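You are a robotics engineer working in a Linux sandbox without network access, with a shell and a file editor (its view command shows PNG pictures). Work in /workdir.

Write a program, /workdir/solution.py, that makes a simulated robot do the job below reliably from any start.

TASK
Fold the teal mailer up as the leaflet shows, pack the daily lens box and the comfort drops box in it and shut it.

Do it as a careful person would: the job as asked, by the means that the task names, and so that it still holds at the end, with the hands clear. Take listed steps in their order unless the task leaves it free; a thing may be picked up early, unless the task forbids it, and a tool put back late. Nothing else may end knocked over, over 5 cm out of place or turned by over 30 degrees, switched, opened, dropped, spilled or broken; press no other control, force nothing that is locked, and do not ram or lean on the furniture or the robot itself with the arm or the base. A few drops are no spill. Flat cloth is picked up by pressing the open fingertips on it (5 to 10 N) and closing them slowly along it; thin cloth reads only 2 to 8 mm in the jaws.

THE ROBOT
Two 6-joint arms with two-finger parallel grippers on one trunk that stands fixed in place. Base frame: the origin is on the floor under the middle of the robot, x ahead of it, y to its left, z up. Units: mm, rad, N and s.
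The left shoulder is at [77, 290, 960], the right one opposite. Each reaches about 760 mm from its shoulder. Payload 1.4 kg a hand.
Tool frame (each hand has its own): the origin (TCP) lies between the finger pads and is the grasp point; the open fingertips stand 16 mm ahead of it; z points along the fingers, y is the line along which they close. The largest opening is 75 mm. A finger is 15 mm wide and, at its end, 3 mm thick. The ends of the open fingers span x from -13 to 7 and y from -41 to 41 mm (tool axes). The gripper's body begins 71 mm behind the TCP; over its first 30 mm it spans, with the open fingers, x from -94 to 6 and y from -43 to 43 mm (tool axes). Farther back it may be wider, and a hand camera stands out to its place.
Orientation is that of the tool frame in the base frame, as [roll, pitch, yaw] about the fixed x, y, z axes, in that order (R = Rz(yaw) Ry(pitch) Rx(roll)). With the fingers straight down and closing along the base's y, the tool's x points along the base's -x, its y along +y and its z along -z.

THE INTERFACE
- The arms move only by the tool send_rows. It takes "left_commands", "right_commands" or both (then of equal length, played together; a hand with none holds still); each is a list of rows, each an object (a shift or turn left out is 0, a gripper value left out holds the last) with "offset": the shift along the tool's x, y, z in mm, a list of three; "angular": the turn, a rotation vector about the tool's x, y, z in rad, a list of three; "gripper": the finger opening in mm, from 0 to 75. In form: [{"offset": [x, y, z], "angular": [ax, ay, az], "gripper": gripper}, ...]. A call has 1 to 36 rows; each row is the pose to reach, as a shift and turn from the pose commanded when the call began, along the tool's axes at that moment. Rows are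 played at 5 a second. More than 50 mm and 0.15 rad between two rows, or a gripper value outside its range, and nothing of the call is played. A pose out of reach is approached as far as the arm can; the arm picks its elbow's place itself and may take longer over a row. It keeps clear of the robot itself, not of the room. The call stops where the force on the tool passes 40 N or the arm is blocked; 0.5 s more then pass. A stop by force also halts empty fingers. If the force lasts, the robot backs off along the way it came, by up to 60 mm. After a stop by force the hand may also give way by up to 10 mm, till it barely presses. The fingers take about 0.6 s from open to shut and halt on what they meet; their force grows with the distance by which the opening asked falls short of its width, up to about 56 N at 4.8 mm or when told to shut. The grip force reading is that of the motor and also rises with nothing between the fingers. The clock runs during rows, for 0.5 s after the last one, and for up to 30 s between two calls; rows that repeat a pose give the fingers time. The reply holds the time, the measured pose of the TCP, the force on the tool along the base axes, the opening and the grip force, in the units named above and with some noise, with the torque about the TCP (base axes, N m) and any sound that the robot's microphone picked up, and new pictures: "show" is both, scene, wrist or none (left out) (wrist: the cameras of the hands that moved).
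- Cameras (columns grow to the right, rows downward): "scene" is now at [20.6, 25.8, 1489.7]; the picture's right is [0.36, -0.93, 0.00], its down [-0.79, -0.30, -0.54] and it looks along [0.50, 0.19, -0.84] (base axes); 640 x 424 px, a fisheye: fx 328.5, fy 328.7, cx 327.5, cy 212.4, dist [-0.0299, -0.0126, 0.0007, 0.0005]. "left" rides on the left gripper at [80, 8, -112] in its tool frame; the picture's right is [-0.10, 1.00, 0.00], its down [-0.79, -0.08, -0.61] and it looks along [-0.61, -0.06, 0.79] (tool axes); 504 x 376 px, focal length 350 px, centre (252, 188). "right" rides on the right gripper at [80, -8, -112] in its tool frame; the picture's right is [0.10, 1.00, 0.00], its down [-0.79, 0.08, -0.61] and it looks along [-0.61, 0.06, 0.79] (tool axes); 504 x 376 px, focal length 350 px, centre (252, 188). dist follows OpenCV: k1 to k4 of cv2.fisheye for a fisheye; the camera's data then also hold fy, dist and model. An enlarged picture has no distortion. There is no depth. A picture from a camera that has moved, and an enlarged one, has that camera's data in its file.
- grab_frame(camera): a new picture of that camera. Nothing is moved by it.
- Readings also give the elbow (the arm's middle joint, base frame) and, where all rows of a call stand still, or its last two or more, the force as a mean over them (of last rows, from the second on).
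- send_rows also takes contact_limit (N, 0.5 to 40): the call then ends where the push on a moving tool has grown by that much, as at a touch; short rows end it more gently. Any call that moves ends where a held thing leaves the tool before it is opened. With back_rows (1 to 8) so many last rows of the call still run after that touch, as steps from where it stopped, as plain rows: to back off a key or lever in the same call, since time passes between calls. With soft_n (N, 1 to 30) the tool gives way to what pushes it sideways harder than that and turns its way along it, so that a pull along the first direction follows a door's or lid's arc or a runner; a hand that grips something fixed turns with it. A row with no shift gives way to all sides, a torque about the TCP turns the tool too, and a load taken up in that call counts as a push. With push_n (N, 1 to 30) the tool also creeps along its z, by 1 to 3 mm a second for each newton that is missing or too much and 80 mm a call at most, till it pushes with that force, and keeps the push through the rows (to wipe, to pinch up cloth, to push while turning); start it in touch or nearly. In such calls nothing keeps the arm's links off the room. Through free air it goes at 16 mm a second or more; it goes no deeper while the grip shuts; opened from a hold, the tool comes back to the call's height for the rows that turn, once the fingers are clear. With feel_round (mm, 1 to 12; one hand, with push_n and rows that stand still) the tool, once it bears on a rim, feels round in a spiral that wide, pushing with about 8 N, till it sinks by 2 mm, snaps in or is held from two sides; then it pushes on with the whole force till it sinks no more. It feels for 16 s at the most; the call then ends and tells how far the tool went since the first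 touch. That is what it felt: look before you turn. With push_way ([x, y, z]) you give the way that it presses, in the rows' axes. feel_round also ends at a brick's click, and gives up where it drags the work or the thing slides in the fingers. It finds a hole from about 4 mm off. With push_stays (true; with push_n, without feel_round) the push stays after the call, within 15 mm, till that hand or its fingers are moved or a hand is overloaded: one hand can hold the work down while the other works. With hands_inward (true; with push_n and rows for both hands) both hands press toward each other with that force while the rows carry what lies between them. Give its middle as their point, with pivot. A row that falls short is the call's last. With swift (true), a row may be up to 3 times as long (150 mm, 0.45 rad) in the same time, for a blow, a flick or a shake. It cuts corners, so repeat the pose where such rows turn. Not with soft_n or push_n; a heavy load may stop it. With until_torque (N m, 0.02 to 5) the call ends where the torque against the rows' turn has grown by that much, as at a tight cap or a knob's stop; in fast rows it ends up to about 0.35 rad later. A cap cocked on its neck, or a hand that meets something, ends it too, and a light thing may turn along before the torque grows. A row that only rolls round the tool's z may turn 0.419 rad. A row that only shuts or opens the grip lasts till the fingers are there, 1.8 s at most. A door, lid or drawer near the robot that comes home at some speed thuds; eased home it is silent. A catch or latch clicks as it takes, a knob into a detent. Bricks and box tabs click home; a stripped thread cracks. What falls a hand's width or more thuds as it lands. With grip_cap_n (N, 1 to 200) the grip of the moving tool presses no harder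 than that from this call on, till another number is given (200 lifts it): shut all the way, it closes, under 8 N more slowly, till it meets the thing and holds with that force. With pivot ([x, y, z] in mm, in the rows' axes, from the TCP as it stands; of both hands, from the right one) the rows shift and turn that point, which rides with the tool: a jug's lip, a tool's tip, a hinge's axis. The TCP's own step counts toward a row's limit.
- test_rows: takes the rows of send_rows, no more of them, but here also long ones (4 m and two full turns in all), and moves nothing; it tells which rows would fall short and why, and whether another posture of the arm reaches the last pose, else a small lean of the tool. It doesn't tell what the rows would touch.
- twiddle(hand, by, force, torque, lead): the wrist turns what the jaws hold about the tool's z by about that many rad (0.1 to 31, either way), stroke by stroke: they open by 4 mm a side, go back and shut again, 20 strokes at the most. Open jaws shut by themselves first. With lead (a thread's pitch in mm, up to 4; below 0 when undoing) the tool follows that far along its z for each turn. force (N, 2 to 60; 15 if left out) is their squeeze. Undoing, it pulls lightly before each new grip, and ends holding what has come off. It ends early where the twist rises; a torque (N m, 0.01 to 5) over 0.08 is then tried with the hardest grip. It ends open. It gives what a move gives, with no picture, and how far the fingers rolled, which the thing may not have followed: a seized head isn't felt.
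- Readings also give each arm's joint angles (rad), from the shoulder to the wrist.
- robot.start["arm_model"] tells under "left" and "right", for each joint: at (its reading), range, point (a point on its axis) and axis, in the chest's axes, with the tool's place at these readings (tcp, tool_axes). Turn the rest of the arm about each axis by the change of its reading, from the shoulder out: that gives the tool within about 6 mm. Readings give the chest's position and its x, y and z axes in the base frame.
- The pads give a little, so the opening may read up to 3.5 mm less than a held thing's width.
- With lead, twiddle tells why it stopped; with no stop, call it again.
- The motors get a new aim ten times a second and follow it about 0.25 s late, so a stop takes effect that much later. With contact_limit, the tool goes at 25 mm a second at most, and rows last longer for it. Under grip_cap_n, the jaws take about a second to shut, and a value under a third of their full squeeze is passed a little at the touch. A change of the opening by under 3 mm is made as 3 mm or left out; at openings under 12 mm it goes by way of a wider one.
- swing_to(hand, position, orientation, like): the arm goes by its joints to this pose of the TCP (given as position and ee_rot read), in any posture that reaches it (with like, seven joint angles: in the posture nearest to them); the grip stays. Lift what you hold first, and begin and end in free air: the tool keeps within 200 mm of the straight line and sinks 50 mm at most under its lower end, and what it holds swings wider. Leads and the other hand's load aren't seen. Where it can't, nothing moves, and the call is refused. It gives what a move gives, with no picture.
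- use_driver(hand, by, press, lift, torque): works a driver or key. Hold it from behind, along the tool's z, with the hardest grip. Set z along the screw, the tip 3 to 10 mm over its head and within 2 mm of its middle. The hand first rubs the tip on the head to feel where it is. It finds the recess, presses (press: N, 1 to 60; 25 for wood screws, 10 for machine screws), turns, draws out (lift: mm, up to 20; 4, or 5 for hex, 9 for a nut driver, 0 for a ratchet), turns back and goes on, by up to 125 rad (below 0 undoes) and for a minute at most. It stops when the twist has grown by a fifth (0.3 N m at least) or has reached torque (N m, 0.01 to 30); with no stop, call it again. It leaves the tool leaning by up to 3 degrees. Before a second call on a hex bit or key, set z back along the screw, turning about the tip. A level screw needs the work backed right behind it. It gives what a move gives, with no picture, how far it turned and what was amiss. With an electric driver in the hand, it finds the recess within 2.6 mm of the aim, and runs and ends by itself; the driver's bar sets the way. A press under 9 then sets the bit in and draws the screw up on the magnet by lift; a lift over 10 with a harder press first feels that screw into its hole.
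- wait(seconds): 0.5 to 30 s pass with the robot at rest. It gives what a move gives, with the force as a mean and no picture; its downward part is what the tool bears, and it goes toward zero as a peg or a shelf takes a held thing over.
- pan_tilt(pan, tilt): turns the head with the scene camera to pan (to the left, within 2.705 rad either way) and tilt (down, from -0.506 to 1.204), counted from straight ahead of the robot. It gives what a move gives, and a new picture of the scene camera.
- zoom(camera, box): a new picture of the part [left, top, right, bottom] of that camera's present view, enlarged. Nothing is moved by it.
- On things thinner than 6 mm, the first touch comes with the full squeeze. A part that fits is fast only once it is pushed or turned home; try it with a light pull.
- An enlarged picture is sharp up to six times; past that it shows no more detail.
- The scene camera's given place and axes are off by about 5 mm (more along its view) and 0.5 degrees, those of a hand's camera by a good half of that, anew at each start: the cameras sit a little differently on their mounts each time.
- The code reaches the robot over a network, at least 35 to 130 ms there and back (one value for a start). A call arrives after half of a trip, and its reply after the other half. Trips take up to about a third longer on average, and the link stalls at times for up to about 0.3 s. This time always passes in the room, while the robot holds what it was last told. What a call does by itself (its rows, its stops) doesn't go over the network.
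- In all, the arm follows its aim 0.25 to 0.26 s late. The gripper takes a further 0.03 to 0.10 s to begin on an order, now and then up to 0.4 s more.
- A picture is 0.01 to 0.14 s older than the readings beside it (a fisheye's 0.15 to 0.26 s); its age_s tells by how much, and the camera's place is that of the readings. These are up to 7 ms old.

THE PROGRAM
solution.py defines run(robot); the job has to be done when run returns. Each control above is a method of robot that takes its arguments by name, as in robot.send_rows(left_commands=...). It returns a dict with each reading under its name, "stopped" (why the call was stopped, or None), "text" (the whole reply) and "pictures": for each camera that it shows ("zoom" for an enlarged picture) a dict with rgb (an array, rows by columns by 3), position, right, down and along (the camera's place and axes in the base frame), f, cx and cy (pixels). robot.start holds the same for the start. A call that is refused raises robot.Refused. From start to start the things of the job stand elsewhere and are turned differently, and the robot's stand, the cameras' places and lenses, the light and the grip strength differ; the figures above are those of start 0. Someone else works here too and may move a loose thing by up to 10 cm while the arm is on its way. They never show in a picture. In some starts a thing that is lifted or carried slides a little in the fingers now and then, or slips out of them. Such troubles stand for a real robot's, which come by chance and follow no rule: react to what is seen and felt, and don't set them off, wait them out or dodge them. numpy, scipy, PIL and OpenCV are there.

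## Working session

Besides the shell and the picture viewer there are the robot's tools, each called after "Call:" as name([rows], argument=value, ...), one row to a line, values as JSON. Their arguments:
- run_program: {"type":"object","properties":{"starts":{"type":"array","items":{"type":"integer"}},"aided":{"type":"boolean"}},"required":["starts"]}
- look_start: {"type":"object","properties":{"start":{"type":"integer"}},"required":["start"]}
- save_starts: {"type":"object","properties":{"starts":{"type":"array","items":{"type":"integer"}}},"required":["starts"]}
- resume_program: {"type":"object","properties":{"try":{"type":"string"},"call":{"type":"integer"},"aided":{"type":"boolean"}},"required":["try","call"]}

Start 0 reads:
clock: 0.0
left_position: [311.8, 118.4, 1002.8]
left_ee_rot: [-3.131, 0.002, 3.132]
left_contact_force: [0.6, 0.2, -0.1]
left_moment: [0.0, 0.0, 0.0]
left_width: 75.0
left_grasp_force: 0.1
left_joint angles: [0.548, 0.29, 0.0, 1.401, 1.443, 1.562, 0.538]
left_elbow: [141.0, 250.0, 1212.9]
right_position: [302.1, -554.8, 953.9]
right_ee_rot: [-3.129, 0.0, 3.133]
right_contact_force: [0.0, 0.0, 0.5]
right_moment: [0.01, -0.03, 0.0]
right_width: 75.0
right_grasp_force: 0.0
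right_joint angles: [-0.724, 0.426, 0.0, 1.408, 1.299, 1.581, -0.716]
right_elbow: [156.9, -386.0, 1200.1]
chest position: [0.0, -0.1, 960.0]
chest axes: [[1.0, 0.0, 0.0], [0.0, 1.0, 0.0], [0.0, 0.0, 1.0]]
head pan, tilt: [0.37, 1.002]
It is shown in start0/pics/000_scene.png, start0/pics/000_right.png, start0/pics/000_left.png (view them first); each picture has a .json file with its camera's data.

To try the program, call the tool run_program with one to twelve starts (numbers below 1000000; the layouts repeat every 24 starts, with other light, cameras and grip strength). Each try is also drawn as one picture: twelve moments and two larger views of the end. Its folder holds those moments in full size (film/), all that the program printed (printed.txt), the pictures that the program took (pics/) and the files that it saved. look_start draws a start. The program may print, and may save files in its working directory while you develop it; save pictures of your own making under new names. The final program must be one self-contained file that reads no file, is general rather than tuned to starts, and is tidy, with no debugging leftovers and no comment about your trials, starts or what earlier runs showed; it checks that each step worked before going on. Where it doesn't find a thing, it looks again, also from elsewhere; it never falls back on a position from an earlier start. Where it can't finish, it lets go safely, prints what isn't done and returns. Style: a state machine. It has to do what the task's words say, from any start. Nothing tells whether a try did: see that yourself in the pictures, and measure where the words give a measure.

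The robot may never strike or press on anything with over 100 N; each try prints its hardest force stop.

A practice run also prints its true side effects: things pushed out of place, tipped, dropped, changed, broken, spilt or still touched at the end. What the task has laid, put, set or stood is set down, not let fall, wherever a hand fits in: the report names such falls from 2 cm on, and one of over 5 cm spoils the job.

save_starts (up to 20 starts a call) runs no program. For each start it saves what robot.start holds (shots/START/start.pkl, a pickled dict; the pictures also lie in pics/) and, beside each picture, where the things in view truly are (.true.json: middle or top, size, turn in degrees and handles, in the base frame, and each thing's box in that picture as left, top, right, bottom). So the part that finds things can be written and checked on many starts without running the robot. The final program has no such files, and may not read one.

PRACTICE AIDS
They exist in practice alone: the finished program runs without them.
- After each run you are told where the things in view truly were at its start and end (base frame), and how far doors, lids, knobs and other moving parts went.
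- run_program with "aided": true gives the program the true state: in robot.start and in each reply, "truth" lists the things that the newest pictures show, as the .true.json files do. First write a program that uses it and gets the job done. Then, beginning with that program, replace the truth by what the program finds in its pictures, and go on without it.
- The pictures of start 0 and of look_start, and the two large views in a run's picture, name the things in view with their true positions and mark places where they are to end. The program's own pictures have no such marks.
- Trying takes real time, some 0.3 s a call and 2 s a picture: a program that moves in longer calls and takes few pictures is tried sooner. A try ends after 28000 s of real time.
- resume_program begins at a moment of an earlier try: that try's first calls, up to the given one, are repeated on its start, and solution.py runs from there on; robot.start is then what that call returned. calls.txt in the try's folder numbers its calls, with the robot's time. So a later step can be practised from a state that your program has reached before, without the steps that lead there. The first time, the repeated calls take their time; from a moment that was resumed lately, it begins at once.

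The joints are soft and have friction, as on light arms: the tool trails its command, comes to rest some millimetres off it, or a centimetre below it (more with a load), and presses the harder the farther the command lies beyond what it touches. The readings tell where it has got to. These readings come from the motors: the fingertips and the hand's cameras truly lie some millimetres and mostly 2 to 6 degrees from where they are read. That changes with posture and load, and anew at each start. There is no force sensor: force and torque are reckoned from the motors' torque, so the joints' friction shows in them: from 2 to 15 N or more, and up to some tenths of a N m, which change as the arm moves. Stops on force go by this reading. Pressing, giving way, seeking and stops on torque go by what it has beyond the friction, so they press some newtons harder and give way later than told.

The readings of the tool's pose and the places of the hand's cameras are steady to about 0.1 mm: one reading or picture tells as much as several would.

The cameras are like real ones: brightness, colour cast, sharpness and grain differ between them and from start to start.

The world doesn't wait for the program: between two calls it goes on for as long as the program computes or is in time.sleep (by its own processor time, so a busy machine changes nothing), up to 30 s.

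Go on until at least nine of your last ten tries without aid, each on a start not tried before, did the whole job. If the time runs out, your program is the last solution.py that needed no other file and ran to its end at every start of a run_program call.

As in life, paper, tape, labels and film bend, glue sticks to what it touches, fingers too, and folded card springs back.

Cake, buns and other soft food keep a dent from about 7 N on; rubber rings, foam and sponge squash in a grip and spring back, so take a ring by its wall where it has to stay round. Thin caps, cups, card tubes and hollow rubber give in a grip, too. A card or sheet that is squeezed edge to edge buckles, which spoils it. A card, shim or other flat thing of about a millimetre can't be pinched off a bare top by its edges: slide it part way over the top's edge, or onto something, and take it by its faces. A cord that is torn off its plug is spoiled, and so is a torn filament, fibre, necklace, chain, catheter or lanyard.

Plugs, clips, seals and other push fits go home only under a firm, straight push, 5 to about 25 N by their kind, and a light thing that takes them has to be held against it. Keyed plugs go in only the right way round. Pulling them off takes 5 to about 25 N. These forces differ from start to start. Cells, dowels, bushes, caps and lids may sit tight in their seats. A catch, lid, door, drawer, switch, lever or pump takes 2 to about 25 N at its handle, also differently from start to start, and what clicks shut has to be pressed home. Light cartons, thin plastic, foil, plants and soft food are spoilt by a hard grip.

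```bash
cd /workdir; ls -laR . | head -50; cat start0/pics/*.json; nproc; free -g; python3 -c "import numpy, scipy, cv2, PIL; print(numpy.__version__, scipy.__version__, cv2.__version__, PIL.__version__)"
```

```text
.:
total 16
drwxr-xr-x  4 agent agent 4096 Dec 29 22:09 .
drwxr-xr-x 22 root  root  4096 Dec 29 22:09 ..
drwxr-xr-x  2 agent agent 4096 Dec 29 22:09 pics
drwxr-xr-x  3 agent agent 4096 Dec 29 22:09 start0

./pics:
total 8
drwxr-xr-x 2 agent agent 4096 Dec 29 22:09 .
drwxr-xr-x 4 agent agent 4096 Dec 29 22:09 ..

./start0:
total 12
drwxr-xr-x 3 agent agent 4096 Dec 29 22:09 .
drwxr-xr-x 4 agent agent 4096 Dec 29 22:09 ..
drwxr-xr-x 2 agent agent 4096 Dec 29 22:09 pics

./start0/pics:
total 964
drwxr-xr-x 2 agent agent   4096 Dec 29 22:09 .
drwxr-xr-x 3 agent agent   4096 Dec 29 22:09 ..
-rw-r--r-- 1 agent agent    198 Jan  1  1970 000_left.json
-rw-r--r-- 1 agent agent 276667 Jan  1  1970 000_left.png
-rw-r--r-- 1 agent agent    197 Jan  1  1970 000_right.json
-rw-r--r-- 1 agent agent 261301 Jan  1  1970 000_right.png
-rw-r--r-- 1 agent agent    271 Jan  1  1970 000_scene.json
-rw-r--r-- 1 agent agent 423596 Jan  1  1970 000_scene.png
{"position": [232.4, 127.9, 1114.3], "right": [0.1064, 0.9942, -0.0113], "down": [0.7861, -0.0772, 0.6132], "along": [0.6089, -0.0742, -0.7898], "f": 350.2, "cx": 252.0, "cy": 188.0, "age_s": 0.028}{"position": [223.1, -561.2, 1065.9], "right": [-0.0893, 0.996, -0.0132], "down": [0.7884, 0.0788, 0.6101], "along": [0.6087, 0.0441, -0.7922], "f": 350.2, "cx": 252.0, "cy": 188.0, "age_s": 0.024}{"position": [20.6, 25.8, 1489.7], "right": [0.3616, -0.9323, 0.0], "down": [-0.7854, -0.3046, -0.5388], "along": [0.5023, 0.1948, -0.8424], "f": 328.5, "cx": 327.5, "cy": 212.4, "fy": 328.7, "dist": [-0.0299, -0.0126, 0.0007, 0.0005], "model":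 "fisheye", "age_s": 0.241}2
               total        used        free      shared  buff/cache   available
Mem:               3           0           3           0           0           3
Swap:              0           0           0
2.3.5 1.16.1 4.12.0 12.3.0
```

View /workdir/start0/pics/000_scene.png

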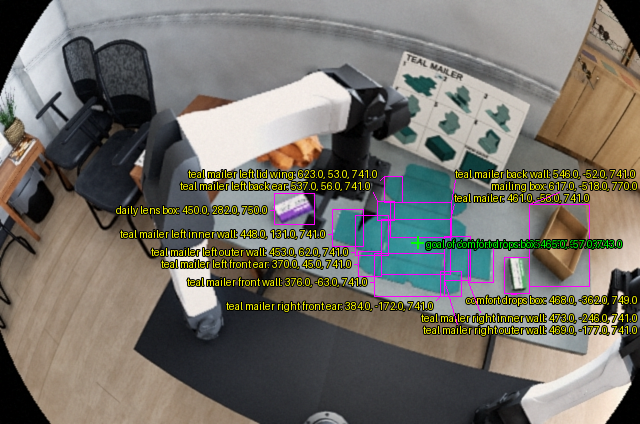

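View /workdir/start0/pics/000_right.png

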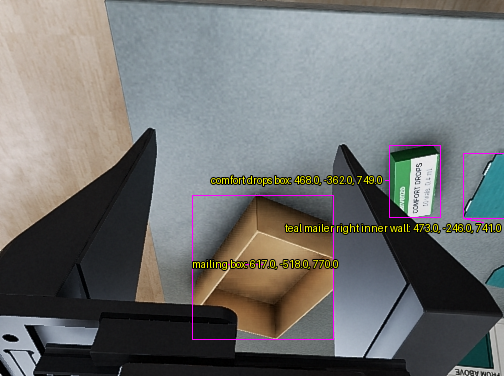

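View /workdir/start0/pics/000_left.png

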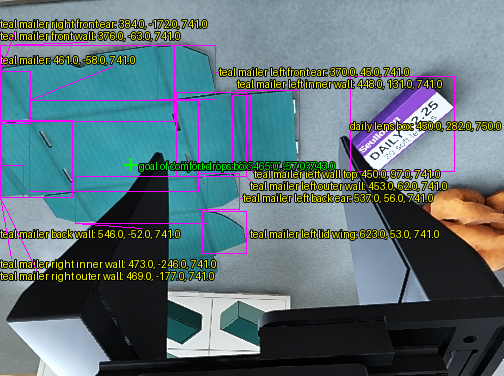

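Call:
save_starts(starts=[0,1,2,3,4,5,6,7,8,9,10,11])

```text
shots/0: start.pkl, pics/000_scene.true.json, pics/000_right.true.json, pics/000_left.true.json
shots/1: start.pkl, pics/000_scene.true.json, pics/000_right.true.json, pics/000_left.true.json
shots/2: start.pkl, pics/000_scene.true.json, pics/000_right.true.json, pics/000_left.true.json
shots/3: start.pkl, pics/000_scene.true.json, pics/000_right.true.json, pics/000_left.true.json
shots/4: start.pkl, pics/000_scene.true.json, pics/000_right.true.json, pics/000_left.true.json
shots/5: start.pkl, pics/000_scene.true.json, pics/000_right.true.json, pics/000_left.true.json
shots/6: start.pkl, pics/000_scene.true.json, pics/000_right.true.json, pics/000_left.true.json
shots/7: start.pkl, pics/000_scene.true.json, pics/000_right.true.json, pics/000_left.true.json
shots/8: start.pkl, pics/000_scene.true.json, pics/000_right.true.json, pics/000_left.true.json
shots/9: start.pkl, pics/000_scene.true.json, pics/000_right.true.json, pics/000_left.true.json
shots/10: start.pkl, pics/000_scene.true.json, pics/000_right.true.json, pics/000_left.true.json
shots/11: start.pkl, pics/000_scene.true.json, pics/000_right.true.json, pics/000_left.true.json
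```

Call:
look_start(start=1)

```text
clock: 0.0
left_position: [292.7, 405.9, 951.0]
left_ee_rot: [3.138, -0.01, -3.135]
left_contact_force: [1.1, -0.1, -0.5]
left_moment: [-0.01, 0.03, -0.03]
left_width: 75.0
left_grasp_force: 0.0
left_joint angles: [-0.363, 0.106, 0.0, 1.829, 1.215, 1.578, -0.354]
left_elbow: [105.0, 317.0, 1221.9]
right_position: [331.4, -214.7, 998.3]
right_ee_rot: [3.134, 0.004, -3.133]
right_contact_force: [-0.2, 0.1, 0.3]
right_moment: [-0.02, -0.03, -0.01]
right_width: 75.0
right_grasp_force: 0.1
right_joint angles: [0.262, 0.208, 0.0, 1.522, 1.407, 1.566, 0.253]
right_elbow: [131.8, -280.9, 1217.9]
chest position: [-0.0, 0.1, 960.0]
chest axes: [[1.0, 0.0, 0.0], [0.0, 1.0, 0.0], [0.0, 0.0, 1.0]]
head pan, tilt: [-0.368, 0.625]
pictures: runs/002_start1/pics/000_scene.png, runs/002_start1/pics/000_right.png, runs/002_start1/pics/000_left.png
```

```bash
cd /workdir; cat shots/0/pics/000_scene.true.json | python3 -m json.tool | head -400 | tr -d ' \n' | sed 's/},/},\n/g'; echo; python3 -c "
import pickle
d=pickle.load(open('shots/0/start.pkl','rb'))
for k,v in d.items():
    if k=='pictures':
        for c,p in v.items(): print(c,{a:(b if a!='rgb' else b.shape) for a,b in p.items()})
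    else: print(k,v)
"
```

```text
{"time_s":0.0,"things":[{"name":"tealmailer","centre":[461.0,-58.0,741.0],"size":[176.0,108.0,3.0],"yaw":-86.0,"tilt":0,"foot_top_z":[740.0,743.0],"box":[381,219,450,274]},
{"name":"dailylensbox","centre":[450.0,282.0,750.0],"size":[108.0,52.0,20.0],"yaw":140.0,"tilt":0,"foot_top_z":[740.0,760.0],"box":[274,193,314,224]},
{"name":"tealmailerinside","top":[465.0,-57.0,743.0],"size":[132.0,81.0],"yaw":-86.0},
{"name":"comfortdropsbox","centre":[468.0,-362.0,749.0],"size":[90.0,45.0,19.0],"yaw":-164.0,"tilt":0,"foot_top_z":[740.0,759.0],"box":[504,257,529,293]},
{"name":"tealmailerleftfrontear","centre":[370.0,45.0,741.0],"handles":[[372.0,64.0,741.0]],"moves":"turns","axis":[1.0,0.07,0.0],"pivot":[369.0,21.0,741.0],"now":-0.0,"shut_open":[90.0,0.0],"box":[358,251,381,276]},
{"name":"tealmailerleftinnerwall","centre":[448.0,131.0,741.0],"handles":[[447.0,154.0,741.0]],"moves":"turns","axis":[1.0,0.07,0.0],"pivot":[450.0,100.0,741.0],"now":0.0,"shut_open":[90.0,0.0],"box":[332,209,363,246]},
{"name":"tealmailerleftwalltop","centre":[450.0,97.0,741.0],"moves":"turns","axis":[1.0,0.07,0.0],"pivot":[451.0,93.0,741.0],"now":0.0,"shut_open":[90.0,0.0]},
{"name":"tealmailerleftouterwall","centre":[453.0,62.0,741.0],"moves":"turns","axis":[1.0,0.07,0.0],"pivot":[455.0,30.0,741.0],"now":-0.0,"shut_open":[90.0,0.0],"box":[355,215,388,255]},
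{"name":"tealmailerfrontwall","centre":[376.0,-63.0,741.0],"moves":"turns","axis":[-0.07,1.0,0.0],"pivot":[407.0,-61.0,741.0],"now":0.0,"shut_open":[90.0,0.0],"box":[374,253,444,296]},
{"name":"tealmailerleftbackear","centre":[537.0,56.0,741.0],"handles":[[532.0,74.0,741.0]],"moves":"turns","axis":[1.0,0.07,0.0],"pivot":[541.0,33.0,741.0],"now":0.0,"shut_open":[90.0,0.0],"box":[377,201,394,220]},
{"name":"mailingbox","centre":[617.0,-518.0,770.0],"size":[200.0,140.0,60.0],"yaw":155.0,"tilt":0,"foot_top_z":[740.0,800.0],"box":[529,204,589,286]},
{"name":"tealmailerbackwall","centre":[546.0,-52.0,741.0],"moves":"turns","axis":[0.07,-1.0,0.0],"pivot":[515.0,-54.0,741.0],"now":-0.0,"shut_open":[90.0,0.0],"box":[390,202,451,237]},
{"name":"tealmailerrightfrontear","centre":[384.0,-172.0,741.0],"handles":[[389.0,-190.0,741.0]],"moves":"turns","axis":[-1.0,-0.07,0.0],"pivot":[380.0,-148.0,741.0],"now":-0.0,"shut_open":[90.0,0.0],"box":[440,271,461,296]},
{"name":"tealmailerleftlidwing","centre":[623.0,53.0,741.0],"handles":[[632.0,77.0,741.0]],"moves":"turns","axis":[1.0,0.07,0.0],"pivot":[623.0,
stopped None
text clock: 0.0
left_position: [311.8, 118.4, 1002.8]
left_ee_rot: [-3.131, 0.002, 3.132]
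left_contact_force: [0.6, 0.2, -0.1]
left_moment: [0.0, 0.0, 0.0]
left_width: 75.0
left_grasp_force: 0.1
left_joint angles: [0.548, 0.29, 0.0, 1.401, 1.443, 1.562, 0.538]
left_elbow: [141.0, 250.0, 1212.9]
right_position: [302.1, -554.8, 953.9]
right_ee_rot: [-3.129, 0.0, 3.133]
right_contact_force: [0.0, 0.0, 0.5]
right_moment: [0.01, -0.03, 0.0]
right_width: 75.0
right_grasp_force: 0.0
right_joint angles: [-0.724, 0.426, 0.0, 1.408, 1.299, 1.581, -0.716]
right_elbow: [156.9, -386.0, 1200.1]
chest position: [0.0, -0.1, 960.0]
chest axes: [[1.0, 0.0, 0.0], [0.0, 1.0, 0.0], [0.0, 0.0, 1.0]]
head pan, tilt: [0.37, 1.002]
clock 0.0
left_position [311.8, 118.4, 1002.8]
left_ee_rot [-3.131, 0.002, 3.132]
left_contact_force [0.6, 0.2, -0.1]
left_moment [0.0, 0.0, 0.0]
left_width 75.0
left_grasp_force 0.1
left_joint angles [0.548, 0.29, 0.0, 1.401, 1.443, 1.562, 0.538]
left_elbow [141.0, 250.0, 1212.9]
right_position [302.1, -554.8, 953.9]
right_ee_rot [-3.129, 0.0, 3.133]
right_contact_force [0.0, 0.0, 0.5]
right_moment [0.01, -0.03, 0.0]
right_width 75.0
right_grasp_force 0.0
right_joint angles [-0.724, 0.426, 0.0, 1.408, 1.299, 1.581, -0.716]
right_elbow [156.9, -386.0, 1200.1]
chest position [0.0, -0.1, 960.0]
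chest axes [[1.0, 0.0, 0.0], [0.0, 1.0, 0.0], [0.0, 0.0, 1.0]]
head pan, tilt [0.37, 1.002]
scene {'position': array([  20.6,   25.8, 1489.7]), 'right': array([ 0.3616, -0.9323,  0.    ]), 'down': array([-0.7854, -0.3046, -0.5388]), 'along': array([ 0.5023,  0.1948, -0.8424]), 'f': 328.5, 'cx': 327.5, 'cy': 212.4, 'fy': 328.7, 'dist': array([-0.0299, -0.0126,  0.0007,  0.0005]), 'model': 'fisheye', 'age_s': 0.241, 'rgb': (424, 640, 3)}
right {'position': array([ 223.1, -561.2, 1065.9]), 'right': array([-0.0893,  0.996 , -0.0132]), 'down': array([0.7884, 0.0788, 0.6101]), 'along': array([ 0.6087,  0.0441, -0.7922]), 'f': 350.2, 'cx': 252.0, 'cy': 188.0, 'age_s': 0.024, 'rgb': (376, 504, 3)}
left {'position': array([ 232.4,  127.9, 1114.3]), 'right': array([ 0.1064,  0.9942, -0.0113]), 'down': array([ 0.7861, -0.0772,  0.6132]), 'along': array([ 0.6089, -0.0742, -0.7898]), 'f': 350.2, 'cx': 252.0, 'cy': 188.0, 'age_s': 0.028, 'rgb': (376, 504, 3)}
arm_model {'left': {'at': [0.54768, 0.28955, 0.0, 1.4022, 1.44356, 1.56207, 0.53826], 'range': [[-2.58309, 3.01942], [-1.53589, 2.05949], [0.0, 0.0], [0.03491, 3.05433], [-1.53589, 1.53589], [0.03491, 3.10669], [-2.05949, 2.05949]], 'point': [[60.0, 300.0, -40.9], [77.1, 289.6, 0.0], [77.1, 289.6, 0.0], [141.4, 250.3, 253.0], [355.2, 119.9, 283.0], [389.4, 99.1, 209.2], [355.7, 119.3, 173.7]], 'axis': [[0.0, 0.0, -1.0], [0.5207, 0.8537, 0.0], [0.0, 0.0, 0.0], [0.5207, 0.8537, 0.0], [0.5207, 0.8537, 0.0], [0.8537, -0.5207, 0.0063], [-0.0009, 0.0107, 0.9999]], 'slides': [False, False, False, False, False, False, False], 'tcp': [311.8, 118.3, 42.7], 'tool_axes': [[-1.0, 0.0094, -0.001], [0.0094, 0.9999, -0.0107], [0.0009, -0.0107, -0.9999]]}, 'right': {'at': [-0.72431, 0.42638, 0.0, 1.409, 1.29835, 1.5804, -0.71576], 'range': [[-2.58309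, 3.01942], [-1.53589, 2.05949], [0.0, 0.0], [0.03491, 3.05433], [-1.53589, 1.53589], [0.03491, 3.10669], [-2.05949, 2.05949]], 'point': [[60.0, -300.0, -40.9], [75.0, -313.2, 0.0], [75.0, -313.2, 0.0], [156.8, -385.6, 240.4], [345.7, -552.7, 234.2], [375.7, -579.2, 160.5], [346.1, -553.5, 124.9]], 'axis': [[0.0, 0.0, 1.0], [0.6626, 0.749, 0.0], [0.0, 0.0, 0.0], [0.6626, 0.749, 0.0], [0.6626, 0.749, 0.0], [-0.749, 0.6626, -0.0079], [-0.0004, -0.0125, -0.9999]], 'slides': [False, False, False, False, False, False, False], 'tcp': [302.0, -554.8, -6.1], 'tool_axes': [[-1.0, 0.0086, 0.0003], [0.0085, 0.9999, -0.0125], [-0.0004, -0.0125, -0.9999]]}}
```

View /workdir/runs/002_start1/pics/000_scene.png

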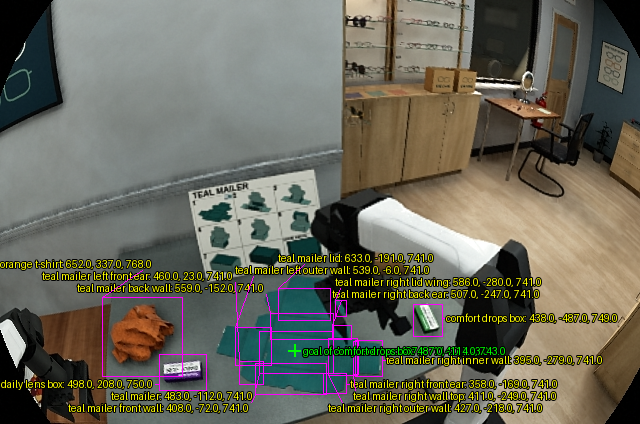

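```bash
cd /workdir; python3 -c "
import json
for s in [0,1]:
  seen=set()
  for c in ['scene','left','right']:
    d=json.load(open(f'shots/{s}/pics/000_{c}.true.json'))
    for t in d['things']:
        if t['name'] in seen: continue
        seen.add(t['name']); t.pop('box',None); print(t)
  print()
for s in range(12):
  seen={}
  for c in ['scene','left','right']:
    d=json.load(open(f'shots/{s}/pics/000_{c}.true.json'))
    for t in d['things']: seen[t['name']]=t
  print(s)
  for n,t in seen.items():
    if 'moves' not in t: print('   ',n,t.get('centre',t.get('top')),t.get('size'),t.get('yaw'))
"
```

```text
{'name': 'teal mailer', 'centre': [461.0, -58.0, 741.0], 'size': [176.0, 108.0, 3.0], 'yaw': -86.0, 'tilt': 0, 'foot_top_z': [740.0, 743.0]}
{'name': 'daily lens box', 'centre': [450.0, 282.0, 750.0], 'size': [108.0, 52.0, 20.0], 'yaw': 140.0, 'tilt': 0, 'foot_top_z': [740.0, 760.0]}
{'name': 'teal mailer inside', 'top': [465.0, -57.0, 743.0], 'size': [132.0, 81.0], 'yaw': -86.0}
{'name': 'comfort drops box', 'centre': [468.0, -362.0, 749.0], 'size': [90.0, 45.0, 19.0], 'yaw': -164.0, 'tilt': 0, 'foot_top_z': [740.0, 759.0]}
{'name': 'teal mailer left front ear', 'centre': [370.0, 45.0, 741.0], 'handles': [[372.0, 64.0, 741.0]], 'moves': 'turns', 'axis': [1.0, 0.07, 0.0], 'pivot': [369.0, 21.0, 741.0], 'now': -0.0, 'shut_open': [90.0, 0.0]}
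{'name': 'teal mailer left inner wall', 'centre': [448.0, 131.0, 741.0], 'handles': [[447.0, 154.0, 741.0]], 'moves': 'turns', 'axis': [1.0, 0.07, 0.0], 'pivot': [450.0, 100.0, 741.0], 'now': 0.0, 'shut_open': [90.0, 0.0]}
{'name': 'teal mailer left wall top', 'centre': [450.0, 97.0, 741.0], 'moves': 'turns', 'axis': [1.0, 0.07, 0.0], 'pivot': [451.0, 93.0, 741.0], 'now': 0.0, 'shut_open': [90.0, 0.0]}
{'name': 'teal mailer left outer wall', 'centre': [453.0, 62.0, 741.0], 'moves': 'turns', 'axis': [1.0, 0.07, 0.0], 'pivot': [455.0, 30.0, 741.0], 'now': -0.0, 'shut_open': [90.0, 0.0]}
{'name': 'teal mailer front wall', 'centre': [376.0, -63.0, 741.0], 'moves': 'turns', 'axis': [-0.07, 1.0, 0.0], 'pivot': [407.0, -61.0, 741.0], 'now': 0.0, 'shut_open': [90.0, 0.0]}
{'name': 'teal mailer left back ear', 'centre': [537.0, 56.0, 741.0], 'handles': [[532.0, 74.0, 741.0]], 'moves': 'turns', 'axis': [1.0, 0.07, 0.0], 'pivot': [541.0, 33.0, 741.0], 'now': 0.0, 'shut_open': [90.0, 0.0]}
{'name': 'mailing box', 'centre': [617.0, -518.0, 770.0], 'size': [200.0, 140.0, 60.0], 'yaw': 155.0, 'tilt': 0, 'foot_top_z': [740.0, 800.0]}
{'name': 'teal mailer back wall', 'centre': [546.0, -52.0, 741.0], 'moves': 'turns', 'axis': [0.07, -1.0, 0.0], 'pivot': [515.0, -54.0, 741.0], 'now': -0.0, 'shut_open': [90.0, 0.0]}
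{'name': 'teal mailer right front ear', 'centre': [384.0, -172.0, 741.0], 'handles': [[389.0, -190.0, 741.0]], 'moves': 'turns', 'axis': [-1.0, -0.07, 0.0], 'pivot': [380.0, -148.0, 741.0], 'now': -0.0, 'shut_open': [90.0, 0.0]}
{'name': 'teal mailer left lid wing', 'centre': [623.0, 53.0, 741.0], 'handles': [[632.0, 77.0, 741.0]], 'moves': 'turns', 'axis': [1.0, 0.07, 0.0], 'pivot': [623.0, 30.0, 741.0], 'now': 0.0, 'shut_open': [90.0, 0.0]}
{'name': 'teal mailer right inner wall', 'centre': [473.0, -246.0, 741.0], 'handles': [[475.0, -270.0, 741.0]], 'moves': 'turns', 'axis': [-1.0, -0.07, 0.0], 'pivot': [471.0, -216.0, 741.0], 'now': 0.0, 'shut_open': [90.0, 0.0]}
{'name': 'teal mailer right outer wall', 'centre': [469.0, -177.0, 741.0], 'moves': 'turns', 'axis': [-1.0, -0.07, 0.0], 'pivot': [467.0, -146.0, 741.0], 'now': -0.0, 'shut_open': [90.0, 0.0]}

{'name': 'teal mailer', 'centre': [483.0, -112.0, 741.0], 'size': [176.0, 108.0, 3.0], 'yaw': -118.0, 'tilt': 0, 'foot_top_z': [740.0, 743.0]}
{'name': 'daily lens box', 'centre': [498.0, 208.0, 750.0], 'size': [108.0, 52.0, 20.0], 'yaw': 85.0, 'tilt': 0, 'foot_top_z': [740.0, 760.0]}
{'name': 'teal mailer inside', 'top': [487.0, -114.0, 743.0], 'size': [132.0, 81.0], 'yaw': -118.0}
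{'name': 'comfort drops box', 'centre': [438.0, -487.0, 749.0], 'size': [90.0, 45.0, 19.0], 'yaw': -11.0, 'tilt': 0, 'foot_top_z': [740.0, 759.0]}
{'name': 'teal mailer right front ear', 'centre': [358.0, -169.0, 741.0], 'handles': [[353.0, -187.0, 741.0]], 'moves': 'turns', 'axis': [-0.88, 0.47, 0.0], 'pivot': [367.0, -147.0, 741.0], 'now': -0.0, 'shut_open': [90.0, 0.0]}
{'name': 'teal mailer right wall top', 'centre': [411.0, -249.0, 741.0], 'moves': 'turns', 'axis': [-0.88, 0.47, 0.0], 'pivot': [412.0, -246.0, 741.0], 'now': 0.0, 'shut_open': [90.0, 0.0]}
{'name': 'teal mailer right inner wall', 'centre': [395.0, -279.0, 741.0], 'handles': [[384.0, -300.0, 741.0]], 'moves': 'turns', 'axis': [-0.88, 0.47, 0.0], 'pivot': [409.0, -252.0, 741.0], 'now': 0.0, 'shut_open': [90.0, 0.0]}
{'name': 'teal mailer right outer wall', 'centre': [427.0, -218.0, 741.0], 'moves': 'turns', 'axis': [-0.88, 0.47, 0.0], 'pivot': [442.0, -190.0, 741.0], 'now': -0.0, 'shut_open': [90.0, 0.0]}
{'name': 'teal mailer front wall', 'centre': [408.0, -72.0, 741.0], 'moves': 'turns', 'axis': [0.47, 0.88, 0.0], 'pivot': [435.0, -87.0, 741.0], 'now': 0.0, 'shut_open': [90.0, 0.0]}
{'name': 'teal mailer right back ear', 'centre': [507.0, -247.0, 741.0], 'handles': [[495.0, -262.0, 741.0]], 'moves': 'turns', 'axis': [-0.88, 0.47, 0.0], 'pivot': [520.0, -227.0, 741.0], 'now': 0.0, 'shut_open': [90.0, 0.0]}
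{'name': 'teal mailer back wall', 'centre': [559.0, -152.0, 741.0], 'moves': 'turns', 'axis': [-0.47, -0.88, 0.0], 'pivot': [531.0, -137.0, 741.0], 'now': -0.0, 'shut_open': [90.0, 0.0]}
{'name': 'teal mailer right lid wing', 'centre': [586.0, -280.0, 741.0], 'handles': [[585.0, -305.0, 741.0]], 'moves': 'turns', 'axis': [-0.88, 0.47, 0.0], 'pivot': [595.0, -258.0, 741.0], 'now': 0.0, 'shut_open': [90.0, 0.0]}
{'name': 'teal mailer left front ear', 'centre': [460.0, 23.0, 741.0], 'handles': [[471.0, 38.0, 741.0]], 'moves': 'turns', 'axis': [0.88, -0.47, 0.0], 'pivot': [447.0, 3.0, 741.0], 'now': -0.0, 'shut_open': [90.0, 0.0]}
{'name': 'teal mailer left outer wall', 'centre': [539.0, -6.0, 741.0], 'moves': 'turns', 'axis': [0.88, -0.47, 0.0], 'pivot': [524.0, -34.0, 741.0], 'now': -0.0, 'shut_open': [90.0, 0.0]}
{'name': 'teal mailer lid', 'centre': [633.0, -191.0, 741.0], 'moves': 'turns', 'axis': [-0.47, -0.88, 0.0], 'pivot': [587.0, -167.0, 741.0], 'now': -0.0, 'shut_open': [90.0, 0.0]}
{'name': 'orange t-shirt', 'centre': [652.0, 337.0, 768.0], 'corners': [[561.0, 415.0, 753.0], [636.0, 226.0, 751.0], [768.0, 289.0, 747.0], [657.0, 437.0, 778.0]], 'top_z': 813.0, 'own_corners': [[589.0, 355.0, 742.0], [618.0, 268.0, 742.0], [648.0, 241.0, 741.0], [608.0, 419.0, 741.0]], 'lies_open': 0.2, 'neck': [752.0, 316.0, 742.0]}

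0
    teal mailer [461.0, -58.0, 741.0] [176.0, 108.0, 3.0] -86.0
    daily lens box [450.0, 282.0, 750.0] [108.0, 52.0, 20.0] 140.0
    teal mailer inside [465.0, -57.0, 743.0] [132.0, 81.0] -86.0
    comfort drops box [468.0, -362.0, 749.0] [90.0, 45.0, 19.0] -164.0
    mailing box [617.0, -518.0, 770.0] [200.0, 140.0, 60.0] 155.0
1
    teal mailer [483.0, -112.0, 741.0] [176.0, 108.0, 3.0] -118.0
    daily lens box [498.0, 208.0, 750.0] [108.0, 52.0, 20.0] 85.0
    teal mailer inside [487.0, -114.0, 743.0] [132.0, 81.0] -118.0
    comfort drops box [438.0, -487.0, 749.0] [90.0, 45.0, 19.0] -11.0
    orange t-shirt [652.0, 337.0, 768.0] None None
2
    teal mailer [457.0, 23.0, 741.0] [176.0, 108.0, 3.0] -94.0
    daily lens box [405.0, 359.0, 750.0] [108.0, 52.0, 20.0] 152.0
    teal mailer inside [461.0, 22.0, 743.0] [132.0, 81.0] -94.0
    comfort drops box [406.0, -357.0, 749.0] [90.0, 45.0, 19.0] 90.0
3
    teal mailer [421.0, -84.0, 741.0] [176.0, 108.0, 3.0] -86.0
    daily lens box [383.0, 257.0, 750.0] [108.0, 52.0, 20.0] -1.0
    teal mailer inside [425.0, -84.0, 743.0] [132.0, 81.0] -86.0
    comfort drops box [427.0, -413.0, 749.0] [90.0, 45.0, 19.0] 107.0
4
    teal mailer [429.0, -5.0, 741.0] [176.0, 108.0, 3.0] -88.0
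    daily lens box [433.0, 316.0, 750.0] [108.0, 52.0, 20.0] 20.0
    teal mailer inside [433.0, -5.0, 743.0] [132.0, 81.0] -88.0
    comfort drops box [380.0, -301.0, 749.0] [90.0, 45.0, 19.0] 22.0
5
    teal mailer [431.0, 53.0, 741.0] [176.0, 108.0, 3.0] -85.0
    daily lens box [380.0, 353.0, 750.0] [108.0, 52.0, 20.0] 109.0
    teal mailer inside [435.0, 53.0, 743.0] [132.0, 81.0] -85.0
    comfort drops box [424.0, -321.0, 749.0] [90.0, 45.0, 19.0] -175.0
6
    teal mailer [476.0, 39.0, 741.0] [176.0, 108.0, 3.0] -75.0
    daily lens box [433.0, 411.0, 750.0] [108.0, 52.0, 20.0] 13.0
    teal mailer inside [480.0, 40.0, 743.0] [132.0, 81.0] -75.0
    comfort drops box [473.0, -291.0, 749.0] [90.0, 45.0, 19.0] -51.0
7
    teal mailer [460.0, -26.0, 741.0] [176.0, 108.0, 3.0] -102.0
    daily lens box [481.0, 321.0, 750.0] [108.0, 52.0, 20.0] 100.0
    teal mailer inside [463.0, -27.0, 743.0] [132.0, 81.0] -102.0
    comfort drops box [492.0, -336.0, 749.0] [90.0, 45.0, 19.0] 144.0
8
    teal mailer [415.0, -24.0, 741.0] [176.0, 108.0, 3.0] -80.0
    daily lens box [404.0, 331.0, 750.0] [108.0, 52.0, 20.0] -46.0
    teal mailer inside [419.0, -24.0, 743.0] [132.0, 81.0] -80.0
    comfort drops box [390.0, -366.0, 749.0] [90.0, 45.0, 19.0] -41.0
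9
    teal mailer [433.0, 83.0, 741.0] [176.0, 108.0, 3.0] -88.0
    daily lens box [435.0, 349.0, 750.0] [108.0, 52.0, 20.0] 10.0
    teal mailer inside [437.0, 83.0, 743.0] [132.0, 81.0] -88.0
    comfort drops box [412.0, -283.0, 749.0] [90.0, 45.0, 19.0] -123.0
10
    teal mailer [473.0, -134.0, 741.0] [176.0, 108.0, 3.0] -86.0
    daily lens box [481.0, 179.0, 750.0] [108.0, 52.0, 20.0] -64.0
    teal mailer inside [477.0, -134.0, 743.0] [132.0, 81.0] -86.0
    comfort drops box [479.0, -438.0, 749.0] [90.0, 45.0, 19.0] -124.0
11
    teal mailer [413.0, 138.0, 741.0] [176.0, 108.0, 3.0] -85.0
    daily lens box [445.0, 401.0, 750.0] [108.0, 52.0, 20.0] 125.0
    teal mailer inside [417.0, 139.0, 743.0] [132.0, 81.0] -85.0
    comfort drops box [424.0, -233.0, 749.0] [90.0, 45.0, 19.0] -119.0
```

```bash
cd /workdir; cat > solution.py <<'EOF'
import numpy as np
from PIL import Image
def run(robot):
    r = robot.send_rows(left_commands=[{"offset":[0,50*i,0]} for i in range(1,6)], show="scene")
    print(r["text"])
    r = robot.pan_tilt(pan=0.0, tilt=0.85)
    print(r["text"])
    for i,box in enumerate([[250,40,450,200],[250,160,450,330]]):
        r = robot.zoom(camera="scene", box=box)
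        print(r["text"], {k:(v if k!='rgb' else v.shape) for k,v in r["pictures"]["zoom"].items()})
EOF
```

```text
(no output)
```

Call:
run_program(starts=[0], aided=true)

```text
start 0: the program ran to its end; ended at 3 s after 4 calls; force stops 0; side effects: none; picture: runs/003_start0/film.png
truly, at the start (base frame, mm): teal mailer middle [461.0, -58.0, 741.0], turned -86.0 degrees; daily lens box middle [450.0, 282.0, 750.0], turned 140.0 degrees; teal mailer inside top [465.0, -57.0, 743.0], turned -86.0 degrees; comfort drops box middle [468.0, -362.0, 749.0], turned -164.0 degrees; teal mailer left front ear middle [370.0, 45.0, 741.0], turned to -0.0 degrees (shut 90.0, open 0.0); teal mailer left inner wall middle [448.0, 131.0, 741.0], turned to 0.0 degrees (shut 90.0, open 0.0); teal mailer left wall top middle [450.0, 97.0, 741.0], turned to 0.0 degrees (shut 90.0, open 0.0); teal mailer left outer wall middle [453.0, 62.0, 741.0], turned to -0.0 degrees (shut 90.0, open 0.0); teal mailer front wall middle [376.0, -63.0, 741.0], turned to 0.0 degrees (shut 90.0, open 0.0); teal mailer left back ear middle [537.0, 56.0, 741.0], turned to 0.0 degrees (shut 90.0, open 0.0); mailing box middle [617.0, -518.0, 770.0], turned 155.0 degrees; teal mailer back wall middle [546.0, -52.0, 741.0], turned to -0.0 degrees (shut 90.0, open 0.0); teal mailer right front ear middle [384.0, -172.0, 741.0], turned to -0.0 degrees (shut 90.0, open 0.0); teal mailer left lid wing middle [623.0, 53.0, 741.0], turned to 0.0 degrees (shut 90.0, open 0.0); teal mailer right inner wall middle [473.0, -246.0, 741.0], turned to 0.0 degrees (shut 90.0, open 0.0); teal mailer right outer wall middle [469.0, -177.0, 741.0], turned to -0.0 degrees (shut 90.0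, open 0.0)
truly, at the end (base frame, mm): teal mailer middle [461.0, -58.0, 741.0], turned -86.0 degrees; daily lens box middle [450.0, 282.0, 750.0], turned 140.0 degrees; teal mailer inside top [465.0, -57.0, 743.0], turned -86.0 degrees; comfort drops box middle [468.0, -362.0, 749.0], turned -164.0 degrees; mailing box middle [617.0, -518.0, 770.0], turned 155.0 degrees; teal mailer left inner wall middle [448.0, 131.0, 741.0], turned to 0.0 degrees (shut 90.0, open 0.0); teal mailer left wall top middle [450.0, 97.0, 741.0], turned to 0.0 degrees (shut 90.0, open 0.0); teal mailer right inner wall middle [473.0, -246.0, 741.0], turned to 0.0 degrees (shut 90.0, open 0.0); orange t-shirt middle [652.0, 387.0, 768.0], its own corners (two of the hem, then the upper outer ends) [[589.0, 405.0, 742.0], [618.0, 318.0, 742.0], [648.0, 291.0, 741.0], [608.0, 469.0, 741.0]], the middle of its top edge [752.0, 366.0, 742.0], 20% lying open; teal mailer left front ear middle [370.0, 45.0, 741.0], turned to -0.0 degrees (shut 90.0, open 0.0); teal mailer left outer wall middle [453.0, 62.0, 741.0], turned to -0.0 degrees (shut 90.0, open 0.0); teal mailer right wall top middle [471.0, -212.0, 741.0], turned to 0.0 degrees (shut 90.0, open 0.0); teal mailer right front ear middle [384.0, -172.0, 741.0], turned to -0.0 degrees (shut 90.0, open 0.0)
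truly, parts that move: teal mailer left front ear turns from 90 (shut) to 0 (open) degrees: -0 at the start, -0 to -0 on the way, -0 at the end; teal mailer left inner wall turns from 90 (shut) to 0 (open) degrees: 0 at the start, 0 to 0 on the way, 0 at the end; teal mailer left wall top turns from 90 (shut) to 0 (open) degrees: 0 at the start, 0 to 0 on the way, 0 at the end; teal mailer left outer wall turns from 90 (shut) to 0 (open) degrees: -0 at the start, -0 to -0 on the way, -0 at the end; teal mailer front wall turns from 90 (shut) to 0 (open) degrees: 0 at the start, 0 to 0 on the way, 0 at the end; teal mailer left back ear turns from 90 (shut) to 0 (open) degrees: 0 at the start, 0 to 0 on the way, 0 at the end; teal mailer back wall turns from 90 (shut) to 0 (open) degrees: -0 at the start, -0 to -0 on the way, -0 at the end; teal mailer right front ear turns from 90 (shut) to 0 (open) degrees: -0 at the start, -0 to -0 on the way, -0 at the end
clock: 1.6
left_position: [308.1, 368.4, 999.6]
left_ee_rot: [-3.14, -0.004, -3.117]
left_contact_force: [-3.2, 0.2, -1.2]
left_moment: [-0.02, 0.01, 0.04]
left_width: 75.0
left_grasp_force: 0.0
left_joint angles: [-0.234, 0.112, 0.0, 1.63, 1.403, 1.571, -0.209]
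left_elbow: [108.0, 311.1, 1222.1]
right_position: [302.1, -554.8, 954.0]
right_ee_rot: [-3.129, 0.0, 3.133]
right_contact_force: [-0.5, 0.9, -0.3]
right_moment: [0.0, 0.02, 0.0]
right_width: 75.0
right_grasp_force: 0.1
right_joint angles: [-0.724, 0.426, 0.0, 1.408, 1.299, 1.581, -0.716]
right_elbow: [156.9, -386.0, 1200.1]
left joints allow a turn about the tool's z of: [1.92, -2.443]
chest position: [0.0, -0.1, 960.0]
chest axes: [[1.0, 0.0, 0.0], [0.0, 1.0, 0.0], [0.0, 0.0, 1.0]]
head pan, tilt: [0.37, 1.002]
clock: 2.9
left_position: [309.0, 370.4, 1000.0]
left_ee_rot: [-3.138, -0.002, 3.14]
left_contact_force: [-2.6, -1.4, -2.3]
left_moment: [0.0, 0.04, 0.02]
left_width: 75.0
left_grasp_force: 0.1
left_joint angles: [-0.237, 0.113, 0.0, 1.627, 1.403, 1.567, -0.239]
left_elbow: [108.9, 312.1, 1222.0]
right_position: [302.2, -554.8, 954.0]
right_ee_rot: [-3.129, 0.0, 3.133]
right_contact_force: [0.2, 0.3, -0.6]
right_moment: [0.0, 0.01, -0.01]
right_width: 75.0
right_grasp_force: 0.0
right_joint angles: [-0.724, 0.426, 0.0, 1.408, 1.299, 1.581, -0.716]
right_elbow: [156.9, -386.0, 1200.1]
chest position: [0.0, -0.1, 960.0]
chest axes: [[1.0, 0.0, 0.0], [0.0, 1.0, 0.0], [0.0, 0.0, 1.0]]
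head pan, tilt: [0.002, 0.852]
2.73 times; it has an f, cx and cy of its own {'position': array([3.4400e+01, 1.0000e-01, 1.5011e+03]), 'right': array([ 0.0015, -1.    ,  0.    ]), 'down': array([-0.7521, -0.0012, -0.659 ]), 'along': array([ 0.659 ,  0.001 , -0.7521]), 'f': 897.0, 'cx': 241.9, 'cy': 616.6, 'age_s': 0.237, 'rgb': (640, 640, 3)}
2.92 times; it has an f, cx and cy of its own {'position': array([3.4400e+01, 1.0000e-01, 1.5011e+03]), 'right': array([ 0.0015, -1.    ,  0.    ]), 'down': array([-0.7521, -0.0011, -0.659 ]), 'along': array([ 0.659 ,  0.001 , -0.7521]), 'f': 958.2, 'cx': 242.6, 'cy': 210.7, 'age_s': 0.237, 'rgb': (640, 640, 3)}
```

```bash
cd /workdir; ls -R runs/003_start0; cat runs/003_start0/calls.txt
```

```text
runs/003_start0:
calls.txt
film
film.png
pics
printed.txt
solution.py

runs/003_start0/film:
00_0s.png
01_0s.png
02_2s.png
03_2s.png
04_2s.png
05_2s.png
06_3s.png
07_3s.png
08_3s.png
09_3s.png
10_3s.png
11_3s.png

runs/003_start0/pics:
000_left.json
000_left.png
000_right.json
000_right.png
000_scene.json
000_scene.png
001_scene.json
001_scene.png
002_scene.json
002_scene.png
003_zoom.json
003_zoom.png
004_zoom.json
004_zoom.png
1 1.6 s send_rows
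2 2.9 s pan_tilt
3 3.0 s zoom
4 3.1 s zoom
```

View /workdir/runs/003_start0/film.png

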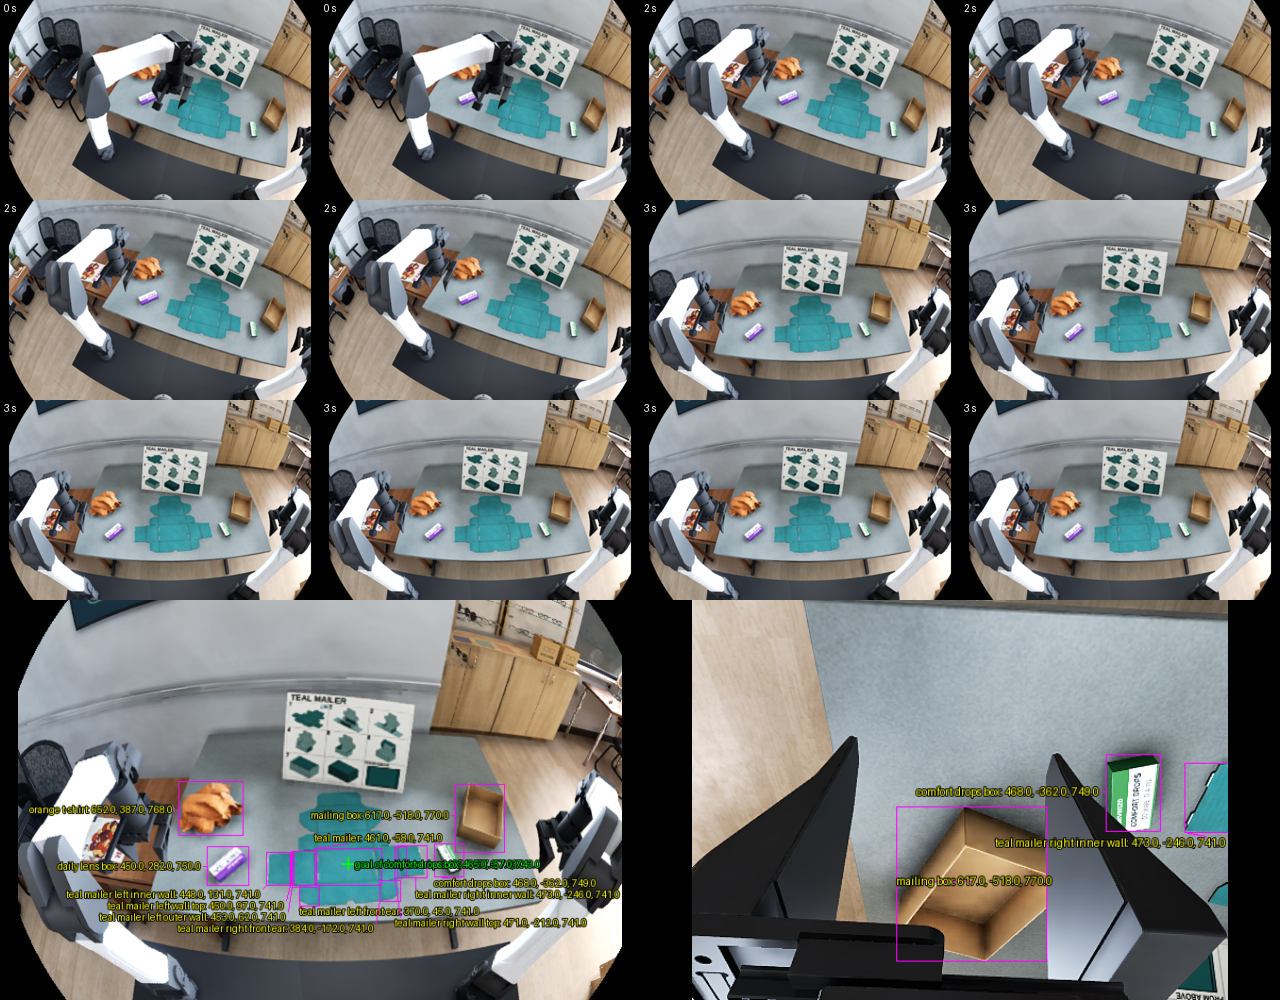

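View /workdir/runs/003_start0/pics/003_zoom.png

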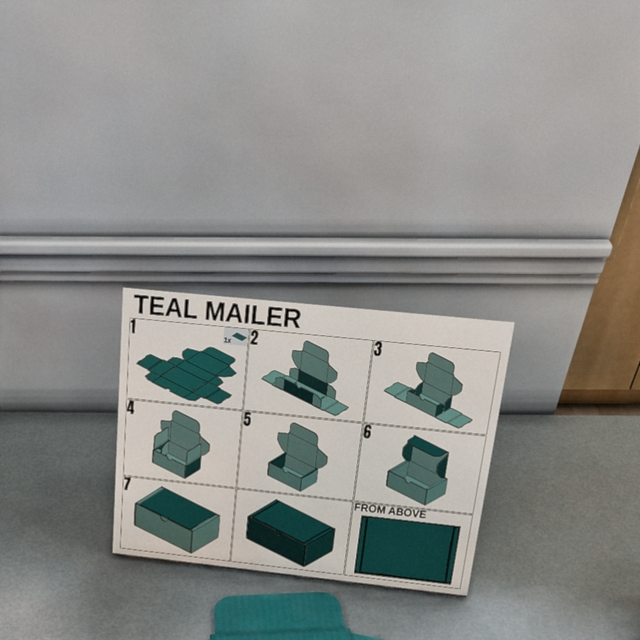

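View /workdir/runs/003_start0/pics/004_zoom.png

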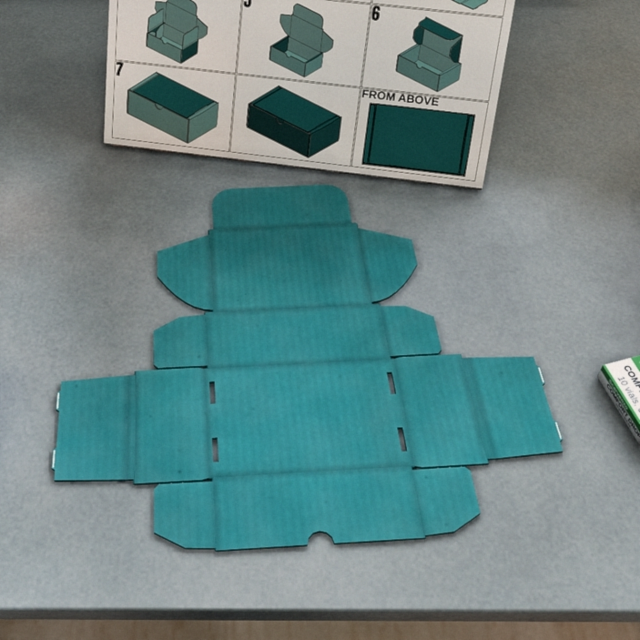

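```bash
cd /workdir; cat > solution.py <<'EOF'
import numpy as np
from PIL import Image
def run(robot):
    r = robot.send_rows(left_commands=[{"offset":[0,50*i,0]} for i in range(1,6)])
    r = robot.pan_tilt(pan=-0.05, tilt=0.72)
    for i,box in enumerate([[275,125,335,185],[305,125,365,185],[345,130,405,190],[275,160,335,220],[305,160,365,220],[345,165,405,225]]):
        r = robot.zoom(camera="scene", box=box)
    r = robot.pan_tilt(pan=-0.1, tilt=1.0)
    for i,box in enumerate([[220,120,420,290],[220,180,320,280],[320,180,420,280],[270,120,370,220]]):
        r = robot.zoom(camera="scene", box=box)
EOF
```

```text
(no output)
```

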